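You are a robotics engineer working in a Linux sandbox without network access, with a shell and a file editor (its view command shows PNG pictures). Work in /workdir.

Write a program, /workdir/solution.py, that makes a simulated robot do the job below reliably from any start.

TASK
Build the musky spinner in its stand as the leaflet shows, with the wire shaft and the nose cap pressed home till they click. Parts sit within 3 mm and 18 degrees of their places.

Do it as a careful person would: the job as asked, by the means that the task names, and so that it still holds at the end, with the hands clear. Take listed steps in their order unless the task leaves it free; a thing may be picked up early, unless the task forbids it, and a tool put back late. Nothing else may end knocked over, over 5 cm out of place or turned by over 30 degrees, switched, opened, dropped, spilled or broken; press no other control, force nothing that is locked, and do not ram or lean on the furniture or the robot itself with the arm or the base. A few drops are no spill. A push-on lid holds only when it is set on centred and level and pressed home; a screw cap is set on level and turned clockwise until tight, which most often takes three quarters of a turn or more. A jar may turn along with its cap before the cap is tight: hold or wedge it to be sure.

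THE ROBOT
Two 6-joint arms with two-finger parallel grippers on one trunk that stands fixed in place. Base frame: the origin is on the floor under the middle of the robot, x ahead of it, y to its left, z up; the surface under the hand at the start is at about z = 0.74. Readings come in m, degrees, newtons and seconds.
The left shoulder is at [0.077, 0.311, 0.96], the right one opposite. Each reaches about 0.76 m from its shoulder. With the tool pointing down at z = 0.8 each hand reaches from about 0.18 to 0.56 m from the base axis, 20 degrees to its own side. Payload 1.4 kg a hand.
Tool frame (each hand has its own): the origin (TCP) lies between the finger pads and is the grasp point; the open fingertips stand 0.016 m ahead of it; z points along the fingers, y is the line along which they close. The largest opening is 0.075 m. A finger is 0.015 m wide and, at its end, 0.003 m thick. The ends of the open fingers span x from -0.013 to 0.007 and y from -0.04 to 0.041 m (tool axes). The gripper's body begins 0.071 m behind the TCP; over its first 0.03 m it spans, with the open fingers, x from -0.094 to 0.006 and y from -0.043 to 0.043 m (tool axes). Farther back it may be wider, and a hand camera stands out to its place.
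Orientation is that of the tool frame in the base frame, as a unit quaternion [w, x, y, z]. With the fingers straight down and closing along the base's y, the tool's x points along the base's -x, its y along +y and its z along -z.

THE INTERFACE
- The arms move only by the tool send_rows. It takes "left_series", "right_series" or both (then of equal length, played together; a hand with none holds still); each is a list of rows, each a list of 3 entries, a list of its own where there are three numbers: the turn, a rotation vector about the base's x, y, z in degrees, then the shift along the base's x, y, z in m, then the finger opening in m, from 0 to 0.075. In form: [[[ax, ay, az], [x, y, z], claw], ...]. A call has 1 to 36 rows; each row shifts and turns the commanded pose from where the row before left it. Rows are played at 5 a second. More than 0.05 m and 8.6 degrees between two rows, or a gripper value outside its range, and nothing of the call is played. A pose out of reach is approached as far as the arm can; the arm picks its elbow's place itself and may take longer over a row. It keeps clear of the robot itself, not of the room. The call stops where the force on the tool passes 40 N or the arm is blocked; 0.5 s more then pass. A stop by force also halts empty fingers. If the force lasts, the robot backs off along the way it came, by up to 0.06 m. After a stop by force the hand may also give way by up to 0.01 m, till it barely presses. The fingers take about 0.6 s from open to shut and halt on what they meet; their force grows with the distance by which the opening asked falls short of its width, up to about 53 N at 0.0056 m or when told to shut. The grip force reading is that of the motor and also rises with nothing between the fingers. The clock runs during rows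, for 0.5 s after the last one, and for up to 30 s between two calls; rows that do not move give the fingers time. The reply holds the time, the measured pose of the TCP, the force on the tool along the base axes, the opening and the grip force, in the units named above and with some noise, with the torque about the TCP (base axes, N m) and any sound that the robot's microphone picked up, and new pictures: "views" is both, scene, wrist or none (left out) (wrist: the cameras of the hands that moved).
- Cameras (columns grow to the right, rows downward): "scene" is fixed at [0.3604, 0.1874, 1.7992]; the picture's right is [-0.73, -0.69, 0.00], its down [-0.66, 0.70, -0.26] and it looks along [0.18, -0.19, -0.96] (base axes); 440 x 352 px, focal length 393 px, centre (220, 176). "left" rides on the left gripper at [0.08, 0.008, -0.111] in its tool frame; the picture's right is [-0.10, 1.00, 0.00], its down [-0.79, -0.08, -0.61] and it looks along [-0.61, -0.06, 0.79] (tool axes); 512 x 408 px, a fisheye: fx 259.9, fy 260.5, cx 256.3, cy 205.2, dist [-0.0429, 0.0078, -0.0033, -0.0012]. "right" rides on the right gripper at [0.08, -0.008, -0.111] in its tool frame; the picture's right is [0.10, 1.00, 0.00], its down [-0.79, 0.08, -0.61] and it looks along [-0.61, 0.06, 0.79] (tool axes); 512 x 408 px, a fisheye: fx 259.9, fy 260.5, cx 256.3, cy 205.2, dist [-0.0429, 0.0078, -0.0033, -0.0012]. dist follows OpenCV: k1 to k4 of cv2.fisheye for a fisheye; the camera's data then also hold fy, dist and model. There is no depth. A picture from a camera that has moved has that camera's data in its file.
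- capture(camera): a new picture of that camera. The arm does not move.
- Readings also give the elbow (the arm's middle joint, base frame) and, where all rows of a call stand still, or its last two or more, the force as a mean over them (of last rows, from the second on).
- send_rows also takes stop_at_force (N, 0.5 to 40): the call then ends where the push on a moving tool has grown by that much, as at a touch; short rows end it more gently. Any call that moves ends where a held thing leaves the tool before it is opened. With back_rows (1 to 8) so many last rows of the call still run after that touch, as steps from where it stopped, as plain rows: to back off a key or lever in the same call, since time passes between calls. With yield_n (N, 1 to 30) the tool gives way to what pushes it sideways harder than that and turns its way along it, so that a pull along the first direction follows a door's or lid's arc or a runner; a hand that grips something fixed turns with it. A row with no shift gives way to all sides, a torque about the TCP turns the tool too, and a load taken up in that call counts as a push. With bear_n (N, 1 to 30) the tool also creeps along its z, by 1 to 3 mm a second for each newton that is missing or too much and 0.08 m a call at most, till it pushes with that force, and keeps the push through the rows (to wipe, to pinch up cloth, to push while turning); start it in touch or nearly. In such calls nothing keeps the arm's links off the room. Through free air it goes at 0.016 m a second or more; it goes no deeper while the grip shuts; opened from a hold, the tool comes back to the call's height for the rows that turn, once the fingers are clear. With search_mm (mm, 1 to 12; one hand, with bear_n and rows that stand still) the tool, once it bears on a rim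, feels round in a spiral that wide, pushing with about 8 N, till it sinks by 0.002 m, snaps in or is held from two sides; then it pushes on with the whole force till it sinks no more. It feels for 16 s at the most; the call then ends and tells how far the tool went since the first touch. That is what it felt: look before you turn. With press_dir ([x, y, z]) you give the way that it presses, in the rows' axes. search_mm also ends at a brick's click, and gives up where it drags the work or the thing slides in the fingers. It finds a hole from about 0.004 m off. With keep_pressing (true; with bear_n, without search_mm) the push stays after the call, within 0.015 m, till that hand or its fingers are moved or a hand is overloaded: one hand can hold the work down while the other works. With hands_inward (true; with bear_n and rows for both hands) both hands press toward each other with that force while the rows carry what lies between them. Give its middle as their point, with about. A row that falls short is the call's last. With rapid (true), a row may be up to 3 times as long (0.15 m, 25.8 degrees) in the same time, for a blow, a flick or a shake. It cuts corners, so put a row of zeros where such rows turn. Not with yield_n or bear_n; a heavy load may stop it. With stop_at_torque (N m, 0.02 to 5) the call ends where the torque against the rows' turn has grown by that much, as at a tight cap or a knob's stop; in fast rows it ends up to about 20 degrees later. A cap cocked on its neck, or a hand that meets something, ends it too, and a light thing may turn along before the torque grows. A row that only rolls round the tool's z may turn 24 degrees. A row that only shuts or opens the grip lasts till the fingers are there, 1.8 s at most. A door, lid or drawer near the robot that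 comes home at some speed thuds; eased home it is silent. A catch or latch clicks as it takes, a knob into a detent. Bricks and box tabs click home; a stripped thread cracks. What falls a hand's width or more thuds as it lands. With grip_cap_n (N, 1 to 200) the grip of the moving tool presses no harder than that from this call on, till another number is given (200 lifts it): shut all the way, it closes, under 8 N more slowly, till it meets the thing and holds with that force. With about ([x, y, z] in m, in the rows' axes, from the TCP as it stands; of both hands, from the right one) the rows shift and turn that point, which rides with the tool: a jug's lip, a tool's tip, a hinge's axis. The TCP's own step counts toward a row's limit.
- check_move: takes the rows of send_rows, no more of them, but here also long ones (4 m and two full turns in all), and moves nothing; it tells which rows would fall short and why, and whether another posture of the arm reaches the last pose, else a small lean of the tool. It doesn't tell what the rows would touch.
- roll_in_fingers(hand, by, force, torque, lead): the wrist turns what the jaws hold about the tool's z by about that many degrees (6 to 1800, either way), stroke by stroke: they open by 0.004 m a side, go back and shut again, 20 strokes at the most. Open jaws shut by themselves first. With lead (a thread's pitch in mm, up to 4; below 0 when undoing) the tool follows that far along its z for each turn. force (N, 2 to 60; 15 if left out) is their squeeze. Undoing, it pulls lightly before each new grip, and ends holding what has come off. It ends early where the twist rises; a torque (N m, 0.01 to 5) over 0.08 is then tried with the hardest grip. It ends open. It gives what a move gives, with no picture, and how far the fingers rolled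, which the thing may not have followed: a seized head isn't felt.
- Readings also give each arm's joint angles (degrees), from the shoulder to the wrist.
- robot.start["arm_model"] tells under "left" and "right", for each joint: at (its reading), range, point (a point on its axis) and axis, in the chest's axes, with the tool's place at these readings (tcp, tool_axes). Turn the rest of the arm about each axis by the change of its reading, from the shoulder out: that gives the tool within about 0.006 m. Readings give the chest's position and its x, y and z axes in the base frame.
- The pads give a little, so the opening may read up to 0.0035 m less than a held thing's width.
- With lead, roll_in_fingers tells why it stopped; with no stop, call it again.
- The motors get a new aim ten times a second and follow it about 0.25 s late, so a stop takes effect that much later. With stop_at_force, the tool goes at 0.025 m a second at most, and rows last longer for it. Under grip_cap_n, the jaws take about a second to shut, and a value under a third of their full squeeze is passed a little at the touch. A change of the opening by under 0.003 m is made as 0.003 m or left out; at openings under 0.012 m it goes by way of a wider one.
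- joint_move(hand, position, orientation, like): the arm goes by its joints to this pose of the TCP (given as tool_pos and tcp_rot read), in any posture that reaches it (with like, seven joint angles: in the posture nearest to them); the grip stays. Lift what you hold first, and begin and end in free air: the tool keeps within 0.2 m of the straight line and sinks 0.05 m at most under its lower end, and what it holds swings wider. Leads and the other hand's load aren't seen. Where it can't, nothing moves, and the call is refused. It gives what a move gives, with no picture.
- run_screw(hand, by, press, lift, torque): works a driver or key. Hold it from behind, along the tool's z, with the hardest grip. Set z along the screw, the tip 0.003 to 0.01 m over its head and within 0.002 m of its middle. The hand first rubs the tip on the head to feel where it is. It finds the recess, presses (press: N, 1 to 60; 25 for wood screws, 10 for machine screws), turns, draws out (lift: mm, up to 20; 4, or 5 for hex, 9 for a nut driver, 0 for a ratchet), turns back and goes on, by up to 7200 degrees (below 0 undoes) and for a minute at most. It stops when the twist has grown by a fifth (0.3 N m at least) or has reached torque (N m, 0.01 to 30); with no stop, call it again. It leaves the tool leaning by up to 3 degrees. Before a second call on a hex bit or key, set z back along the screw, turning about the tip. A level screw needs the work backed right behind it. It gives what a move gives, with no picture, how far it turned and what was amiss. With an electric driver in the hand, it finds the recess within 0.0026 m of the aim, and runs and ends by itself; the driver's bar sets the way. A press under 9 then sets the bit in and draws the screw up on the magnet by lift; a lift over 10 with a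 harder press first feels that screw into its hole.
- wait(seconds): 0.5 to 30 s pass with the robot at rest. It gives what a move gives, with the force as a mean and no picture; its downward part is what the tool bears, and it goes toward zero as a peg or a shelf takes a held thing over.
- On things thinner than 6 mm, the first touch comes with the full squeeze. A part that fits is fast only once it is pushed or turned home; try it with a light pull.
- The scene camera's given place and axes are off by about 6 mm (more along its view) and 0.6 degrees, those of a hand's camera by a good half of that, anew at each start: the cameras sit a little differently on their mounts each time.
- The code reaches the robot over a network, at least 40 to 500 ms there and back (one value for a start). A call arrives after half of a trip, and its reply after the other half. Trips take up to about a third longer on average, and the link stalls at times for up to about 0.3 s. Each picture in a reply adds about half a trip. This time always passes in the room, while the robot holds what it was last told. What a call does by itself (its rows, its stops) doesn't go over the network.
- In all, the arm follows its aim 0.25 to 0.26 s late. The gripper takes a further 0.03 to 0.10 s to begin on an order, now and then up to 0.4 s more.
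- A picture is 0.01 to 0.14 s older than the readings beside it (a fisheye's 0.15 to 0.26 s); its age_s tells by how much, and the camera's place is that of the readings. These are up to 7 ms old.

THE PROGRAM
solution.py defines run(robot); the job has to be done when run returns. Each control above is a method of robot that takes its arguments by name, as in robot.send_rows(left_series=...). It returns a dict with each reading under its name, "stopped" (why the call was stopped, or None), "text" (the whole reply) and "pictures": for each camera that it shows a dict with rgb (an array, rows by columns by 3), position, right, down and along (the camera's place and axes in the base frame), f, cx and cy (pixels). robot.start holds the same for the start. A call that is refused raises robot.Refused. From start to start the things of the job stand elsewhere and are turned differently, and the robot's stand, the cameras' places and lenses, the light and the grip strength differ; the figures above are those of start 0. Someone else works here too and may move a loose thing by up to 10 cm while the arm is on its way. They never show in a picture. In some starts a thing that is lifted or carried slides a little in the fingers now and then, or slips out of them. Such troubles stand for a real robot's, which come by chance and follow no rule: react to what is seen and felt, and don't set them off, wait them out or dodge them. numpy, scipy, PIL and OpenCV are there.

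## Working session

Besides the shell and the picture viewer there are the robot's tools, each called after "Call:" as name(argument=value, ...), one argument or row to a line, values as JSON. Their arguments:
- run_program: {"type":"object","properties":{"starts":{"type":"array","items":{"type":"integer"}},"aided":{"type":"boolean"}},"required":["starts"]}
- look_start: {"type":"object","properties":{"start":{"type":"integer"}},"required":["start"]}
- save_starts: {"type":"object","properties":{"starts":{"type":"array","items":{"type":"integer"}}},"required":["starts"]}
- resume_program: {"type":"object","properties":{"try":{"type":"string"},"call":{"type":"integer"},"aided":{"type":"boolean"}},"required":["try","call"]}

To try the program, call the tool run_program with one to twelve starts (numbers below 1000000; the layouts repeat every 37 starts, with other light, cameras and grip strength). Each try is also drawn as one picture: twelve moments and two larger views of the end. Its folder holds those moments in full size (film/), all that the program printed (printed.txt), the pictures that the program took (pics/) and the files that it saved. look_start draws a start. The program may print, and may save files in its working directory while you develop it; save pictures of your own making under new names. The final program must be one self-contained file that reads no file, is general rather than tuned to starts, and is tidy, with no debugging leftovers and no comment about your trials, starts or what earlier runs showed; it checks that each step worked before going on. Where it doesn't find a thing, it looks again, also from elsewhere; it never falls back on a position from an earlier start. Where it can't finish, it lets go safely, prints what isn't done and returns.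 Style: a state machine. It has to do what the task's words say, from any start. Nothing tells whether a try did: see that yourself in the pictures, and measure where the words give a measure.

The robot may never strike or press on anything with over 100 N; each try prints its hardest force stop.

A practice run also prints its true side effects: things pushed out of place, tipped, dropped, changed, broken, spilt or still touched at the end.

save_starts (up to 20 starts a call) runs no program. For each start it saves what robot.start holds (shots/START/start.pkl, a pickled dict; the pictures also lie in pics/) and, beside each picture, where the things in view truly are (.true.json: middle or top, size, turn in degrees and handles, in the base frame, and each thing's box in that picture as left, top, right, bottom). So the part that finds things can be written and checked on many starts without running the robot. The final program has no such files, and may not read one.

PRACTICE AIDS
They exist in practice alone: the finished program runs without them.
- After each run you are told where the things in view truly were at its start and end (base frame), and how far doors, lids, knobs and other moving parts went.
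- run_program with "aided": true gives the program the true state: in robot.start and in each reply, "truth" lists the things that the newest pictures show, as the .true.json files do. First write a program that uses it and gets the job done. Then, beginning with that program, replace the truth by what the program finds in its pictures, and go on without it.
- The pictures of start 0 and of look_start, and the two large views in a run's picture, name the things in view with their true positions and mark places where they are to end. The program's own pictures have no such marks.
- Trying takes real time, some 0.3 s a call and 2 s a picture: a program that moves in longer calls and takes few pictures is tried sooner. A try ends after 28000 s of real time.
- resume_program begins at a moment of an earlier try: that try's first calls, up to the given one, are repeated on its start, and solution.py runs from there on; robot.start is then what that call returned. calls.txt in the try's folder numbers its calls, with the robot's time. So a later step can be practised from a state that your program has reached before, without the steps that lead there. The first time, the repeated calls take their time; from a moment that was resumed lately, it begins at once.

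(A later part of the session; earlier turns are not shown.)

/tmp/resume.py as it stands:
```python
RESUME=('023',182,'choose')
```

View /tmp/p.png

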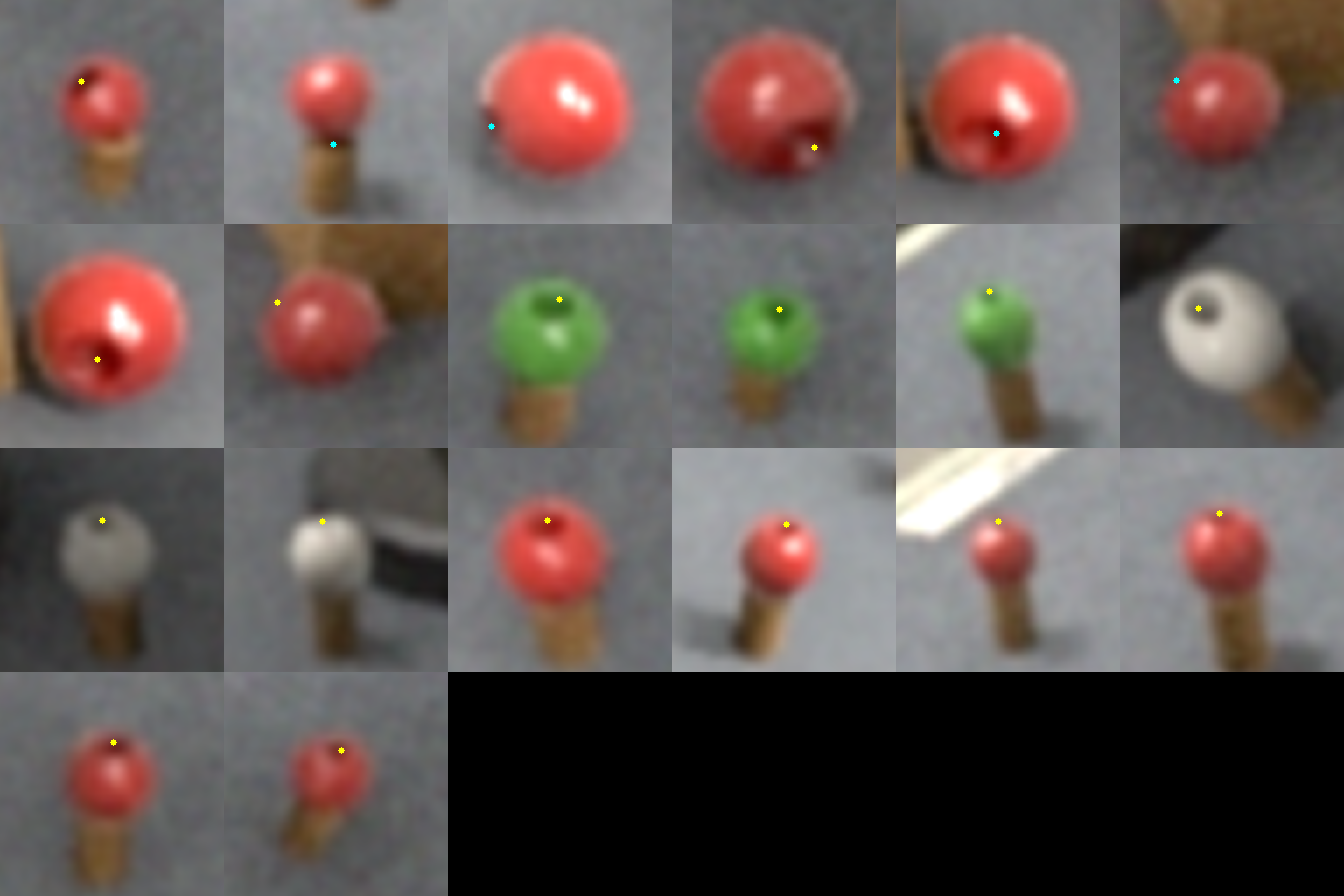

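```bash
cd /workdir && wc -l src/*.py && ls dev && cat build.sh go.sh lg.sh
```

```text
   164 src/a_geom.py
   172 src/b_shapes.py
   335 src/c_vision.py
   364 src/d_hand.py
   375 src/e_bench.py
   263 src/f_plan.py
   406 src/g_job.py
  2079 total
an2.py
an2b.py
an3.py
an3b.py
an4.py
an6.py
base0.py
cal1.pkl
cal1.py
cal2.pkl
cal2.py
d1.py
d2.py
drun.sh
dry.py
e1.py
ed.py
f1.py
f2.py
f3.py
f4.py
f5.py
f6.py
f7.py
f8.py
g1.py
g2.py
g3.py
g4.py
g5.py
g6.py
g7.py
h1.py
h2.py
h3.py
h4.py
h5.py
hook.py
i1.py
i2.py
i3.py
kin0.py
kitgeo.py
lay.py
lib.py
m1.py
m2.py
m3.py
m4.py
m5.py
m6.py
m7.py
m8.py
m9.py
mont.py
mounts.pkl
mv0.py
p1.py
pack.py
plot.py
reach.py
rec.py
reg.pkl
rp.py
shapefit.py
shapes.pkl
shapes2.pkl
shp.py
t1.py
t2.py
t3.py
t4.py
t5.py
vis0.py
x1.py
x2.py
x3.py
x4.py
x5.py
x6.py
x7.py
#!/bin/bash
# usage: build.sh [extra files]  -> solution.py
cd /workdir; cat src/[a-y]_*.py "$@" > solution.py; python -m py_compile solution.py
#!/bin/bash
# go.sh run call state [stop-expression]: build a resuming solution
echo "RESUME=('$1',$2,'$3')" > /tmp/resume.py
[ -n "$4" ] && echo "STOP=lambda job,state: $4" >> /tmp/resume.py
./build.sh dev/hook.py /tmp/resume.py
#!/bin/bash
# lg.sh run : compact log
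cut -c1-${2:-190} /workdir/runs/$1*/log.txt | sed 's/  */ /g' | grep -v '^ *[~^]*$'
```

```bash
cd /workdir && cat src/a_geom.py src/b_shapes.py
```

```text
"""Builds a musky spinner on its stand with two arms and their hand cameras."""
import copy
import functools
import heapq
import itertools
import math
import re

import cv2
import numpy as np
from scipy.spatial import ConvexHull, cKDTree
from scipy.spatial.transform import Rotation

cv2.setNumThreads(1)
MM = 1e-3
DEG = math.pi / 180
UP = np.array([0.0, 0.0, 1.0])


# ---------------------------------------------------------------- geometry

def unit(v):
    v = np.asarray(v, float)
    return v / (np.linalg.norm(v, axis=-1, keepdims=True) + 1e-12)


def cross(a, b):
    a, b = np.asarray(a, float), np.asarray(b, float)
    return a[..., [1, 2, 0]] * b[..., [2, 0, 1]] - a[..., [2, 0, 1]] * b[..., [1, 2, 0]]


def rot(v):
    """Rotation matrix of a rotation vector."""
    return cv2.Rodrigues(np.array(v, float))[0]


def rotvec(R):
    """Rotation vector of a rotation matrix."""
    v = 0.5 * np.array([R[2, 1] - R[1, 2], R[0, 2] - R[2, 0], R[1, 0] - R[0, 1]])
    s, c = math.sqrt(v @ v), 0.5 * (R[0, 0] + R[1, 1] + R[2, 2] - 1)
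    if c < -0.9:
        return Rotation.from_matrix(R).as_rotvec()
    return v * (math.atan2(s, c) / s) if s > 1e-9 else v


def pose(p=(0, 0, 0), R=None):
    T = np.eye(4)
    T[:3, 3] = p
    if R is not None:
        T[:3, :3] = R
    return T


def inverse(T):
    return pose(-T[:3, :3].T @ T[:3, 3], T[:3, :3].T)


def apply(T, X):
    return np.asarray(X, float) @ T[:3, :3].T + T[:3, 3]


def shifted(T, d):
    return pose(T[:3, 3] + d, T[:3, :3])


def backed(T, distance):
    """A tool's pose, drawn back along its fingers."""
    return shifted(T, -distance * T[:3, 2])


def nudged(T, d):
    """T shifted by d[:3] and turned about its own origin by d[3:], both in world axes."""
    return pose(T[:3, 3] + d[:3], rot(d[3:]) @ T[:3, :3])


def difference(A, B):
    """The nudge that takes pose B to pose A."""
    return np.concatenate([A[:3, 3] - B[:3, 3], rotvec(A[:3, :3] @ B[:3, :3].T)])


def yawed(angle):
    return rot([0, 0, angle])


def yaw_of(v):
    return math.atan2(v[1], v[0])


def wrap(angle, period=2 * math.pi):
    return (angle + period / 2) % period - period / 2


def angle_between(a, b):
    return math.acos(np.clip(unit(a) @ unit(b), -1, 1))


def turn_onto(a, b):
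    """The smallest rotation that takes direction a to direction b."""
    return rot(unit(cross(a, b)) * angle_between(a, b))


def tool_axes(heading, pitch, roll=0.0):
    """Fingers leaning from straight down toward the heading by the pitch; the camera is behind."""
    return yawed(heading) @ rot([0, -pitch, 0]) @ np.diag([-1.0, 1.0, -1.0]) @ yawed(roll)


class Chain:
    """Kinematics of one arm."""
    REST = np.radians([0, 0, 90, 0, 90, 0])
    LOW = np.radians([-140, -60, 20, -84, 6, -114])
    HIGH = np.radians([165, 114, 171, 84, 174, 114])

    def __init__(self, side):
        y = 0.3 * side
        self.side = side
        self.points = np.array([[.06, y, .96], [.08, y, .96], [.08, y, 1.224],
                                [.325, y, 1.284], [.399, y, 1.3235], [.4343, y, 1.284]])
        self.axes = np.array([[0, 0, -side], [0, 1, 0], [0, 1, 0],
                              [0, 1, 0], [0, 0, side], [-side, 0, 0]], float)
        self.tool = pose([.5654, y, 1.24], [[0, 0, 1], [0, 1, 0], [-1, 0, 0]])

    def links(self, q):
        """The tool's pose, a point on each joint's axis, and the axes."""
        R, t = np.eye(3), np.zeros(3)
        points, axes = np.empty((6, 3)), np.empty((6, 3))
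        for j in range(6):
            points[j], axes[j] = R @ self.points[j] + t, R @ self.axes[j]
            R = R @ rot(self.axes[j] * (q[j] - self.REST[j]))
            t = points[j] - R @ self.points[j]
        return pose(t, R) @ self.tool, points, axes

    def forward(self, q):
        return self.links(q)[0]

    def jacobian(self, q):
        T, points, axes = self.links(q)
        return T, np.vstack([cross(axes, T[:3, 3] - points).T, axes.T])

    def bearing(self, p):
        """Heading from the shoulder to a point."""
        return yaw_of(np.asarray(p)[:2] - self.points[0, :2])

    def strain(self, q):
        """A cost that grows as the joints near the ends of their ranges."""
        return float((((2 * q - self.LOW - self.HIGH) / (self.HIGH - self.LOW)) ** 4).sum())

    def solve(self, T, q=None, slack=0.0):
        """Joint angles that put the tool at T, or None."""
        if q is None:
            q = np.array([-self.side * self.bearing(T[:3, 3]), .5, 1.6, .6, 1.57, 0])
        weight = np.array([1, 1, 1, .2, .2, .2])
        last = np.inf
        for step in range(40):
            now, J = self.jacobian(q)
            error, J = difference(T, now) * weight, J * weight[:, None]
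            size = math.sqrt(error @ error)
            if size < 1e-5:
                return q
            if step > 8 and size > 0.97 * last:
                break
            last = size
            d = np.linalg.solve(J.T @ J + 1e-5 * np.eye(6), J.T @ error)
            q = np.clip(q + d * min(1, 0.5 / np.abs(d).max()), self.LOW - slack, self.HIGH + slack)
        return None


# ---------------------------------------------------------------- shapes (sizes in mm)

class Piece:
    """A convex solid given by points on it, or a wire or an edge given by points along it.

    A piece without a colour only hides others. zone tells which points of its outline can be trusted."""

    def __init__(self, points, colour, kind='solid', zone=None):
        self.points = np.asarray(points, float) * MM
        self.colour, self.kind, self.zone = colour, kind, zone

    def skin(self):
        """Points a few millimetres apart all over the piece."""
        if self.kind != 'solid':
            return self.points
        step = np.clip(np.ptp(self.points, axis=0).max() / 8, 3 * MM, 12 * MM)
        cloud = []
        for a, b, c in self.points[ConvexHull(self.points).simplices]:
            n = int(2 * max(np.linalg.norm(b - a), np.linalg.norm(c - a), np.linalg.norm(c - b)) / step) + 1
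            cloud += [a + (b - a) * i / n + (c - a) * j / n for i in range(n + 1) for j in range(n + 1 - i)]
        cloud = np.array(cloud)
        cloud = cloud[np.argsort(-np.linalg.norm(cloud - cloud.mean(0), axis=1))]
        return cloud[np.unique(np.floor(cloud / step), axis=0, return_index=True)[1]]

    def faces(self):
        return np.unique(ConvexHull(self.points).equations.round(5), axis=0)

    def placed(self, T):
        return Piece(apply(T, self.points) / MM, self.colour, self.kind)

    def distance(self, X):
        """A lower bound of the distances of points from this solid."""
        return (self.faces[:, :3] @ X.T + self.faces[:, 3:]).max(0)

    def meets(self, eye, rays):
        """How far each ray from the eye goes before it meets this solid; infinite where it misses."""
        slope = rays @ self.faces[:, :3].T + 1e-12
        t = -(self.faces[:, :3] @ eye + self.faces[:, 3]) / slope
        enter, leave = np.where(slope < 0, t, 0).max(1), np.where(slope > 0, t, np.inf).min(1)
        return np.where(enter < leave, enter, np.inf)


def turned(profile, colour, at=(0, 0), sides=24):
    """A solid of revolution about z; the profile lists (radius, height)."""
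    a = np.arange(sides) * 2 * math.pi / sides
    grow = 2 / (1 + math.cos(math.pi / sides))
    rings = [np.column_stack([at[0] + grow * r * np.cos(a), at[1] + grow * r * np.sin(a), np.full(sides, z)])
             for r, z in profile]
    return Piece(np.vstack(rings), colour)


def box(x, y, z, colour):
    return Piece(list(itertools.product(x, y, z)), colour)


def near_tips(X):
    return X[:, 2] > -0.028


FINGER = [[(7, .2, 13.7), (-4.5, 0, 13.7), (7, 2.7, 13.7), (-4.4, 2.7, 13.7)],
          [(7.1, .3, -9.4), (-24.9, .6, -9.4), (6.4, 7.1, -9.4), (-24.7, 7.1, -9.4)],
          [(7.1, 2, -40), (-52.6, 2.8, -40), (7.5, 17.2, -40), (-52, 17.2, -40)],
          [(7.5, 1, -68), (-80, 1, -68), (7.5, 30, -68), (-80, 30, -68), (7.5, 28, -54), (-60, 28, -54)]]
FINGER_PIECES = [Piece(a + b, None) for a, b in zip(FINGER, FINGER[1:])]
PALM = box((-94, 8), (-46, 46), (-102, -63), None)
HAND_PIECES = [PALM, box((-78, -10), (-34, 34), (-145, -102), None), box((-10, 80), (-13, 13), (-126, -110), None)]
TRUNK = box((-200, 160), (-170, 170), (500, 1030), None)
LIMB = 56 * MM
PAD = np.array([2.0, 0.0, 8.2]) * MM


def gripper(opening):
    """The fingers and the palm in the tool's frame."""
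    pieces = [PALM]
    for side, (k, piece) in itertools.product((1, -1), enumerate(FINGER_PIECES)):
        points = (piece.points + [0, opening / 2, 0]) * [1, side, 1] / MM
        pieces.append(Piece(points, 'black' if k < 2 else None, zone=near_tips))
    return pieces


def bead(colour):
    return [turned([(r, 6 + side * z) for r, z in ((3.8, 6), (5.6, 4), (6.5, 2), (6.8, 0)) for side in (1, -1)],
                   colour)]


def twin_spoon(length, width, colour):
    """A hub with its foot at the origin and two blades that hang from it in the xz plane."""
    pieces = [turned([(5.4, 0), (6, .6), (6, 15.4), (5.4, 16)], 'steel')]
    a, flare = np.arange(32)[:, None] * math.pi / 16, 34.2 * DEG
    for side in (1, -1):
        along = np.array([side * math.sin(flare), 0, -math.cos(flare)])
        normal = np.array([side * math.cos(flare), 0, math.sin(flare)])
        rim = np.cos(a) * along * length / 2 + np.sin(a) * [0, width / 2, 0]
        middle = np.array([side * 8.1, 0, 2.2]) + along * length / 2
        pieces.append(Piece(np.vstack([middle + rim, middle + .7 * rim + .8 * normal,
                                       middle + .7 * rim - .8 * normal]), colour))
    return pieces


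class Design:
    """What is known of a part before it is seen. Its origin is at its foot, z along its bore.

    pinch: the height at which it is gripped, and its width there. seat: its place in the kit, if it has one.
    rests: its tilts at rest, in degrees. leans: the angles between the fingers and its bore that suit it best."""

    def __init__(self, name, pieces, height, pinch, seat=None, rests=(0, 90), leans=(42, 50, 34, 58), weight=0.0):
        self.name, self.pieces, self.rests, self.weight = name, pieces, rests, weight
        self.height, self.pinch_height, self.width = height * MM, pinch[0] * MM, pinch[1] * MM
        self.seat = None if seat is None else np.array(seat) * MM
        self.leans = leans + tuple(a for a in (66, 74, 82, 90, 25, 100, 12, 110, 0) if a not in leans)
        self.bladed, self.tiny = 'spoon' in name, 'bead' in name
        self.colour = pieces[self.bladed].colour
        self.mark = np.vstack([piece.points for piece in pieces if piece.colour == self.colour])
        self.points = np.vstack([piece.points for piece in pieces])


WIRE_LENGTH = 201 * MM
STAND = Design('stand', [turned([(11.8, 16), (11.8, 61.3), (11.1, 62)], 'brass'),
                         turned([(54.4, 0), (54.4, 15), (53.4, 16)], 'black', sides=48)], 62, (50, 24),
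               rests=(0,), leans=(30, 20, 40, 48), weight=8.5)
SHAFT = Design('wire shaft', [turned([(7.6, 0), (7.6, 10.5), (6.6, 11.5)], 'red'),
                              turned([(3.4, -12), (3.4, 0)], 'steel'), turned([(3.4, -18.5), (3.4, -12)], None),
                              Piece([(0, 0, z) for z in np.linspace(14, WIRE_LENGTH / MM, 48)], 'steel', 'wire')],
               11.5, (9.5, 16), (90, 125, 24.5), rests=(88,), leans=(58, 62, 55))
SKIRT = Design('skirt', [turned([(14.5, 0), (16.6, 3), (15.4, 15), (12, 27), (7.6, 38)], 'orange'),
                         turned([(7, 38), (7, 47.3), (6.3, 48)], 'black')],
               48, (45.5, 14), rests=(0, 100), leans=(57, 50, 42, 34))
BULLET = Design('bullet weight', [turned([(7.2, 0), (7.8, 1), (7.8, 9), (7.3, 14), (6.2, 18), (4.3, 22)], 'purple')],
                22, (10.5, 16), (-90, 130, 14), leans=(57, 50, 42, 34))
BODY = Design('brass body', [turned([(4.1, 0), (5.6, 4), (6.7, 9), (7, 18), (6.6, 22), (4.9, 26)], 'brass')],
              26, (15, 14), (-70, 200, 14))
FIRST_RED = Design('first red bead', bead('red'), 12, (6.5, 14), (-100, -130, 14), leans=(50, 42, 34))
SECOND_RED = Design('second red bead', bead('red'), 12, (6.5, 14), (-30, -200, 14))
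GREEN = Design('green bead', bead('green'), 12, (6.5, 14), (-100, -200, 14))
WHITE = Design('white bead', bead('white'), 12, (6.5, 14), (-30, -130, 14))
LARGE_SPOON = Design('large twin spoon', twin_spoon(46.3, 32.4, 'brass'), 16, (12, 12), rests=(0, 110))
SMALL_SPOON = Design('small twin spoon', twin_spoon(34.1, 24.6, 'silver'), 16, (12, 12), rests=(104, 0))
NOSE = Design('nose cap', [turned([(6, 0), (6.7, .7), (6.9, 13.3), (4.2, 18.2)], 'black'),
                           turned([(3, 18.2), (4.5, 22), (2, 26)], None, sides=8)], 26, (10.5, 14), (-10, 140, 14))
PRESSED = (SHAFT, NOSE)
LEAFLET = [SHAFT, SKIRT, BULLET, FIRST_RED, BODY, GREEN, LARGE_SPOON, WHITE, SECOND_RED, SMALL_SPOON, NOSE]

# The kit's board gives the frame of the work: its top's middle is the origin, x leads away from the robot.
BOARD = np.array([170, 280]) * MM
TABLE = -9 * MM
RIM = np.array([(-169.8, -279.7, -.9), (169.2, -279.7, -.9), (169.2, 279.8, -.9), (-169.8, 279.8, -.9)]) * MM
PEGS = ([turned([(4.3, .6), (4.3, 14)], 'wood', d.seat[:2] / MM) for d in LEAFLET[2:] if d.seat is not None]
        + [turned([(4.3, .6), (4.3, 38)], 'wood', (100, -100)), turned([(4.3, .6), (4.3, 45.2)], 'wood', (90, -210)),
           turned([(7.4, 0), (7.4, 7.5)], 'wood', (95, 223)), box((73, 107), (108, 142), (0, 24.5), 'wood')])
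LABEL = np.array([(-165.4, -80.3, .2), (-150.7, -80.3, .2), (-150.7, 80.3, .2), (-165.4, 80.3, .2)]) * MM
FIELD = np.array([(-185, -292, -9), (225, -292, -9), (225, 292, -9), (-185, 292, -9)]) * MM
# Room left for what stands beside and behind the board.
KEEP_OUT = [box((-200, 200), (297, 700), (-20, 75), None), box((-200, 200), (325, 700), (-20, 130), None),
            box((-160, 160), (-700, -298), (-20, 56), None), box((240, 600), (-400, 400), (-20, 300), None)]


def ground(X):
    """The height of the board or the table under points."""
    return np.where((np.abs(np.asarray(X)[..., :2]) < BOARD).all(-1), 0.0, TABLE)


def board_edges(eye):
    """The edges of the board's label, and those of the board that show against the table from there."""
    def sides(corners):
        return list(zip(corners, np.roll(corners, -1, 0)))

    rim = [(a, b) for a, b in sides(RIM) if (eye - a) @ cross(b - a, UP) < 0]
    return [Piece(np.linspace(a, b, 22)[1:-1] / MM, 'board', 'edge') for a, b in rim + sides(LABEL)]
```

```bash
cd /workdir && cat src/c_vision.py
```

```text
# ---------------------------------------------------------------- fitting shapes to pictures

class Frame:
    """A pose that a fit may change. spread: how far, as shifts and turns in the given axes."""

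    def __init__(self, T, spread=(0,) * 6, axes=None):
        self.T = np.array(T, float)
        self.loosen(spread, axes)

    def loosen(self, spread, axes=None):
        self.prior = self.T.copy()
        basis = np.kron(np.eye(2), np.eye(3) if axes is None else axes) * np.asarray(spread, float)
        self.basis = basis[:, np.asarray(spread) > 0]
        self.x = np.zeros(self.basis.shape[1])
        self.information = np.eye(len(self.x))
        return self

    def step(self, dx):
        self.x = self.x + dx
        self.T = nudged(self.prior, self.basis @ self.x)

    @property
    def p(self):
        return self.T[:3, 3]


class Body(Frame):
    """A rigid thing made of convex pieces."""

    def __init__(self, pieces, T, spread=(0,) * 6, axes=None, weight=1.0):
        super().__init__(T, spread, axes)
        self.pieces, self.weight = pieces, weight


class View(Frame):
    """A fisheye picture and the pose of its camera."""

    def __init__(self, picture, T, spread=(0,) * 6):
        super().__init__(T, spread)
        self.focal = np.array([picture['f'], picture.get('fy', picture['f'])], float)
        self.centre = np.array([picture['cx'], picture['cy']], float)
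        self.lens = picture['dist']
        rgb = np.asarray(picture['rgb'], np.float32)
        rgb = rgb * (100 / np.percentile(rgb[::4, ::4].mean(2), 75))
        self.image = cv2.GaussianBlur(rgb, (0, 0), 0.6)
        self.height, self.width = rgb.shape[:2]
        step = np.linalg.norm(self.image[40:-40:3, 92:-90:3] - self.image[40:-40:3, 90:-92:3], axis=2)
        self.grain = max(1.0, float(np.median(step)))
        self.own = []
        self.tensor = None

    def bend(self, angle):
        a, k = np.minimum(angle, 1.3) ** 2, self.lens
        return 1 + a * (k[0] + a * (k[1] + a * (k[2] + a * k[3])))

    def pixels(self, Y):
        """Pixels of points given in the camera's frame."""
        r = np.hypot(Y[..., 0], Y[..., 1]) + 1e-12
        angle = np.arctan2(r, Y[..., 2])
        return Y[..., :2] * (angle * self.bend(angle) / r)[..., None] * self.focal + self.centre

    def project(self, X):
        return self.pixels((np.asarray(X, float) - self.p) @ self.T[:3, :3])

    def trace(self, corners):
        """The whole pixels along a closed figure with these corners."""
        X = np.vstack([np.linspace(a, b, 25) for a, b in zip(corners, np.roll(corners, -1, 0))])
        return np.round(self.project(X)).astype(np.int32)

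    def directions(self, uv):
        """Directions of pixels in the camera's frame."""
        x = (np.asarray(uv, float) - self.centre) / self.focal
        r = np.hypot(x[..., 0], x[..., 1]) + 1e-12
        angle = r
        for _ in range(6):
            angle = r / self.bend(angle)
        return np.concatenate([x * (np.sin(angle) / r)[..., None], np.cos(angle)[..., None]], -1)

    def rays(self, uv):
        return self.directions(uv) @ self.T[:3, :3].T

    def inside(self, uv, margin=3):
        d = uv - self.centre
        return ((uv[..., 0] > margin) & (uv[..., 0] < self.width - 1 - margin)
                & (uv[..., 1] > margin) & (uv[..., 1] < self.height - 1 - margin)
                & (np.hypot(d[..., 0], d[..., 1]) < 0.96 * self.focal[0] - margin))

    def sample(self, uv, image=None):
        image = self.image if image is None else image
        grid = np.asarray(uv, np.float32)
        flat = grid.reshape(-1, grid.shape[-2], 2)
        out = cv2.remap(image, flat, None, cv2.INTER_LINEAR, borderMode=cv2.BORDER_REPLICATE)
        return out.reshape(grid.shape[:-1] + image.shape[2:])

    def own_outlines(self):
        found = [Outline(self, body, piece, 8.0) for body in self.own for piece in body.pieces]
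        return [o for o in found if len(o.X)]

    def edge_support(self, uv, normal):
        """From 0 to 1: how clearly the picture has an edge with that normal at these pixels."""
        if self.tensor is None:
            gx, gy = (cv2.Sobel(self.image, cv2.CV_32F, i, 1 - i, scale=0.25) for i in (1, 0))
            self.tensor = np.dstack([(gx * gx).sum(2), (gx * gy).sum(2), (gy * gy).sum(2)])
        J = self.sample(uv, self.tensor)
        nx, ny = normal[..., 0], normal[..., 1]
        across = J[..., 0] * nx * nx + 2 * J[..., 1] * nx * ny + J[..., 2] * ny * ny
        strength = np.sqrt(np.maximum(0, across - 2 * (J[..., 0] + J[..., 2] - across)))
        return strength / (strength + 5 * self.grain)


class Outline:
    """Points along the silhouette of one piece in one view."""

    def __init__(self, view, body, piece, spacing):
        self.body, self.piece = body, piece
        M = inverse(view.T) @ body.T
        Y = apply(M, piece.points)
        middle = Y.mean(0)
        self.X = np.zeros((0, 3))
        if Y[:, 2].max() < 0.01:
            return
        if piece.kind == 'solid':
            along = unit(middle)
            first = unit(cross(along, [0.3, 1.0, 0.1]))
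            flat = Y @ np.array([first, cross(along, first)]).T / np.maximum(Y @ along, 1e-3)[:, None]
            order = cv2.convexHull(flat.astype(np.float32), returnPoints=False)[:, 0]
            order = np.append(order, order[0])
        else:
            order = np.arange(len(Y))
        corners, rays = piece.points[order], unit(Y[order])
        length = np.append(0, np.cumsum(np.linalg.norm(np.diff(rays, axis=0), axis=1))) * view.focal[0]
        count = int(np.clip(length[-1] / spacing, 6, 120))
        s = (np.arange(2 * count + 1) / (2 * count)) * length[-1]
        X = np.column_stack([np.interp(s, length, corners[:, i]) for i in range(3)])
        Y = apply(M, X)
        uv = view.pixels(Y)
        tangent = unit(uv[2::2] - uv[:-2:2])
        self.polygon, self.X, self.uv = uv.astype(np.float32), X[1::2], uv[1::2]
        self.low, self.high = uv.min(0), uv.max(0)
        self.depth, self.camera = np.linalg.norm(Y[1::2], axis=1), inverse(M)
        self.normal = np.column_stack([tangent[:, 1], -tangent[:, 0]])
        self.usable = view.inside(self.uv) & (piece.kind == 'solid' or Y[1::2, 2] > 0.01)
        if piece.zone is not None:
            self.usable &= piece.zone(self.X)

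    def meets(self, rays):
        """How far rays, given in the camera's frame, go before they meet the piece."""
        return self.piece.meets(self.camera[:3, 3], rays @ self.camera[:3, :3].T)


def outlines(view, bodies, spacing=2.5):
    """The silhouettes of the bodies, with the hidden stretches marked as not usable."""
    found = [Outline(view, body, piece, spacing) for body in bodies + view.own for piece in body.pieces]
    found = [o for o in found if len(o.X) and view.inside(o.uv, -30).any()]
    solids = [o for o in found if o.piece.kind == 'solid']
    low, high = np.array([o.low for o in solids]) - 4, np.array([o.high for o in solids]) + 4
    for o in found:
        o.usable &= o.body.weight > 0 and o.piece.colour is not None
        if not solids or not o.usable.any():
            continue
        gap = (3.5 if o.piece.kind == 'wire' else 1.6) * o.normal
        rays = view.directions(np.stack([o.uv + gap, o.uv - gap])).reshape(-1, 3)
        for k in np.flatnonzero(((low < o.high) & (high > o.low)).all(1)):
            if solids[k] is not o:
                outside, inside = solids[k].meets(rays).reshape(2, -1)
                if solids[k].piece.colour == o.piece.colour:
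                    o.usable &= np.isinf(outside)
                o.usable &= np.minimum(outside, inside) > o.depth - 1 * MM
    return [o for o in found if o.usable.any()]


def ridge_profile(profile):
    """How much each sample differs from both its neighbours 3 pixels away (samples every half pixel)."""
    before, after = profile[:, 6:-6] - profile[:, :-12], profile[:, 6:-6] - profile[:, 12:]
    return np.maximum(0, np.linalg.norm(before + after, axis=2) - np.linalg.norm(before - after, axis=2)) / 2


def find_edges(view, o, reach):
    """For each usable point of an outline: the offset of the nearest clear edge, and its strength."""
    uv, normal = o.uv[o.usable], o.normal[o.usable]
    pad = 3.0 if o.piece.kind == 'wire' else 0.75
    s = np.arange(-reach - 0.5 - pad, reach + 0.51 + pad, 0.5)
    points = uv[:, None] + normal[:, None] * s[:, None]
    along = 0.7 * normal[:, None, ::-1] * [1, -1]
    profile = (view.sample(points + along) + view.sample(points - along)) / 2
    if o.piece.kind == 'wire':
        strength, s = ridge_profile(profile), s[6:-6]
    else:
        strength, s = np.linalg.norm(profile[:, 3:] - profile[:, :-3], axis=2), s[:-3] + 0.75
    a, b, c = strength[:, :-2], strength[:, 1:-1], strength[:, 2:]
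    score = ((b >= a) & (b > c)) * b / (b + 6 * view.grain) * np.exp(-0.5 * (s[1:-1] / (0.8 * reach)) ** 2)
    rows, best = np.arange(len(uv)), score.argmax(1)
    a, b, c = a[rows, best], b[rows, best], c[rows, best]
    offset = s[1:-1][best] + 0.25 * (a - c) / np.minimum(a - 2 * b + c, -1e-6)
    clear = (score[rows, best] > 0) * np.clip(b / view.grain / 2.5 - 0.6, 0, 1)
    return np.clip(offset, -reach - 1, reach + 1), clear


def fit(views, bodies, reaches=(5, 3, 2, 1.5)):
    """Moves the loose views and bodies till the silhouettes lie on the pictures' edges.

    Sets body.seen: for each view, the numbers of outline points that are in sight and that match."""
    frames = [f for f in views + bodies + [b for v in views for b in v.own] if len(f.x)]
    ends = np.cumsum([0] + [len(f.x) for f in frames])
    slot = {id(f): slice(a, b) for f, a, b in zip(frames, ends, ends[1:])}
    for reach in reaches:
        planes = []
        for view in views:
            for o in outlines(view, bodies):
                offset, clear = find_edges(view, o, reach)
                normal = o.normal[o.usable]
                uv = o.uv[o.usable] + normal * offset[:, None]
                plane = unit(cross(view.directions(uv), view.directions(uv + normal[:, ::-1] * [1, -1])))
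                planes.append((view, o.body, o.X[o.usable], plane, clear))
        scale = max(0.45, 0.3 * reach)
        for _ in range(3):
            H = np.eye(ends[-1])
            g = np.concatenate([f.x for f in frames] + [[]])
            for body in bodies + [b for v in views for b in v.own]:
                body.seen = np.zeros((len(views), 2))
            for view, body, X, plane, clear in planes:
                W = apply(body.T, X)
                arm = W - view.p
                slope = plane @ view.T[:3, :3].T * (view.focal[0] / np.linalg.norm(arm, axis=1))[:, None]
                miss = (slope * arm).sum(1)
                body.seen[views.index(view)] += len(X), (clear * (np.abs(miss) < 1)).sum()
                weight = body.weight * clear / (1 + (miss / scale) ** 2) ** 2 / (2 * scale) ** 2
                J = np.zeros((len(X), ends[-1]))
                if len(body.x):
                    J[:, slot[id(body)]] = np.hstack([slope, cross(W - body.p, slope)]) @ body.basis
                if len(view.x):
                    J[:, slot[id(view)]] = -np.hstack([slope, cross(arm, slope)]) @ view.basis
                H += J.T @ (J * weight[:, None])
                g += J.T @ (weight * miss)
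            if not frames:
                return
            dx = -np.linalg.solve(H, g)
            for f in frames:
                f.step(dx[slot[id(f)]])
    covariance = np.linalg.inv(H)
    for f in frames:
        f.information = np.linalg.inv(covariance[slot[id(f)], slot[id(f)]])


def match(body, view=slice(None)):
    """The share of a fitted body's visible outline that lies on edges."""
    total, good = body.seen[view].reshape(-1, 2).sum(0)
    return good / max(total, 12)


def best_shift(view, bodies, reach, others=()):
    """The picture shift, up to the reach in pixels, that best lays the bodies' outlines on edges."""
    found = [o for o in outlines(view, list(bodies) + list(others), 3.5) if o.body in bodies
             and o.piece.kind != 'wire']
    if not found:
        return np.zeros(2), 0.0
    uv = np.vstack([o.uv[o.usable] for o in found])
    normal = np.vstack([o.normal[o.usable] for o in found])
    steps = np.arange(-round(reach), round(reach) + 1)
    shifts = np.array(list(itertools.product(steps, steps)), float)
    score = view.edge_support(uv + shifts[:, None], normal).mean(1)
    best = np.argmax(score * (1 - 0.15 * (shifts ** 2).sum(1) / reach ** 2))
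    return shifts[best], float(score[best])


def slide(view, frame, bodies, point, reach, others=()):
    """Coarse fit: moves the frame, a body or the view, so that the bodies round the point meet the picture."""
    shift, score = best_shift(view, bodies, reach, others)
    ray = view.rays(view.project(point) + shift)
    across = np.eye(3) - np.outer(ray, ray)
    J = across @ np.hstack([np.eye(3), cross(np.eye(3), point - frame.p).T]) @ frame.basis
    wanted = across @ (point - view.p)
    frame.step(np.linalg.lstsq(J, wanted if frame is view else -wanted, rcond=1e-3)[0])
    return score


def sweep(views, body, offsets, others=()):
    """For each offset of the body: how well its outlines lie on the edges of the views."""
    total, count = np.zeros(len(offsets)), np.full(len(offsets), 15.0)
    for view in views:
        found = [o for o in outlines(view, [body] + list(others), 4.0) if o.body is body]
        if found:
            X = apply(body.T, np.vstack([o.X[o.usable] for o in found]))
            uv = view.project(X + np.asarray(offsets)[:, None])
            seen = view.inside(uv)
            total += (view.edge_support(uv, np.vstack([o.normal[o.usable] for o in found])) * seen).sum(1)
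            count += seen.sum(1)
    return total / count


def support(view, body, others):
    """From 0 to 1: how well the visible outline of a body lies on the edges of a view."""
    found = [o for o in outlines(view, [body] + others, 1.5) if o.body is body]
    edges = [view.edge_support(o.uv[o.usable], o.normal[o.usable]) for o in found]
    return sum(e.sum() for e in edges) / (8 + sum(len(e) for e in edges))


def grid(reach, step):
    """Level offsets out to the reach."""
    s = np.arange(-round(reach / step), round(reach / step) + 1) * step
    return np.array([(x, y, 0.0) for x in s for y in s if math.hypot(x, y) <= reach + 1e-9])


def sphere(count):
    """Directions spread evenly all round."""
    k = np.arange(count)
    z, a = 1 - (2 * k + 1) / count, k * math.pi * (3 - math.sqrt(5))
    return np.column_stack([np.sqrt(1 - z * z) * np.cos(a), np.sqrt(1 - z * z) * np.sin(a), z])


def bore_evidence(view, centre, radius, axes, others):
    """For each direction of a bead's bore: how well the small hole on top and the funnel below explain dark spots."""
    normals = sphere(1200)
    facing = normals @ unit(view.p - centre)
    X = centre + radius * normals
    seen = (facing > 0.4) & view.inside(view.project(X))
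    rays = unit(apply(inverse(view.T), X))
    for o in (Outline(view, body, piece, 8.0) for body in others + view.own for piece in body.pieces):
        if len(o.X) and o.piece.kind == 'solid':
            seen &= o.meets(rays) > np.linalg.norm(centre - view.p) - radius
    if seen.sum() < 100:
        return np.zeros(len(axes))
    normals, facing = normals[seen], facing[seen]
    light = np.log(view.sample(view.project(X[seen])).max(1) + 5)
    terms = np.column_stack([np.ones(len(normals))] + [normals[:, i] * normals[:, j] for i in range(3) for j in range(i + 1)]
                            + list(normals.T))
    weight = facing
    for _ in range(6):
        dark = terms @ np.linalg.lstsq(terms * weight[:, None], light * weight, rcond=1e-3)[0] - light
        weight = facing / (1 + (dark / 0.06) ** 2)
    along = axes @ normals.T
    spots = (along > math.cos(15 * DEG)) | (along < -math.cos(27 * DEG))
    return spots @ (facing * (np.clip(dark, 0, 0.25) - 0.06))
```

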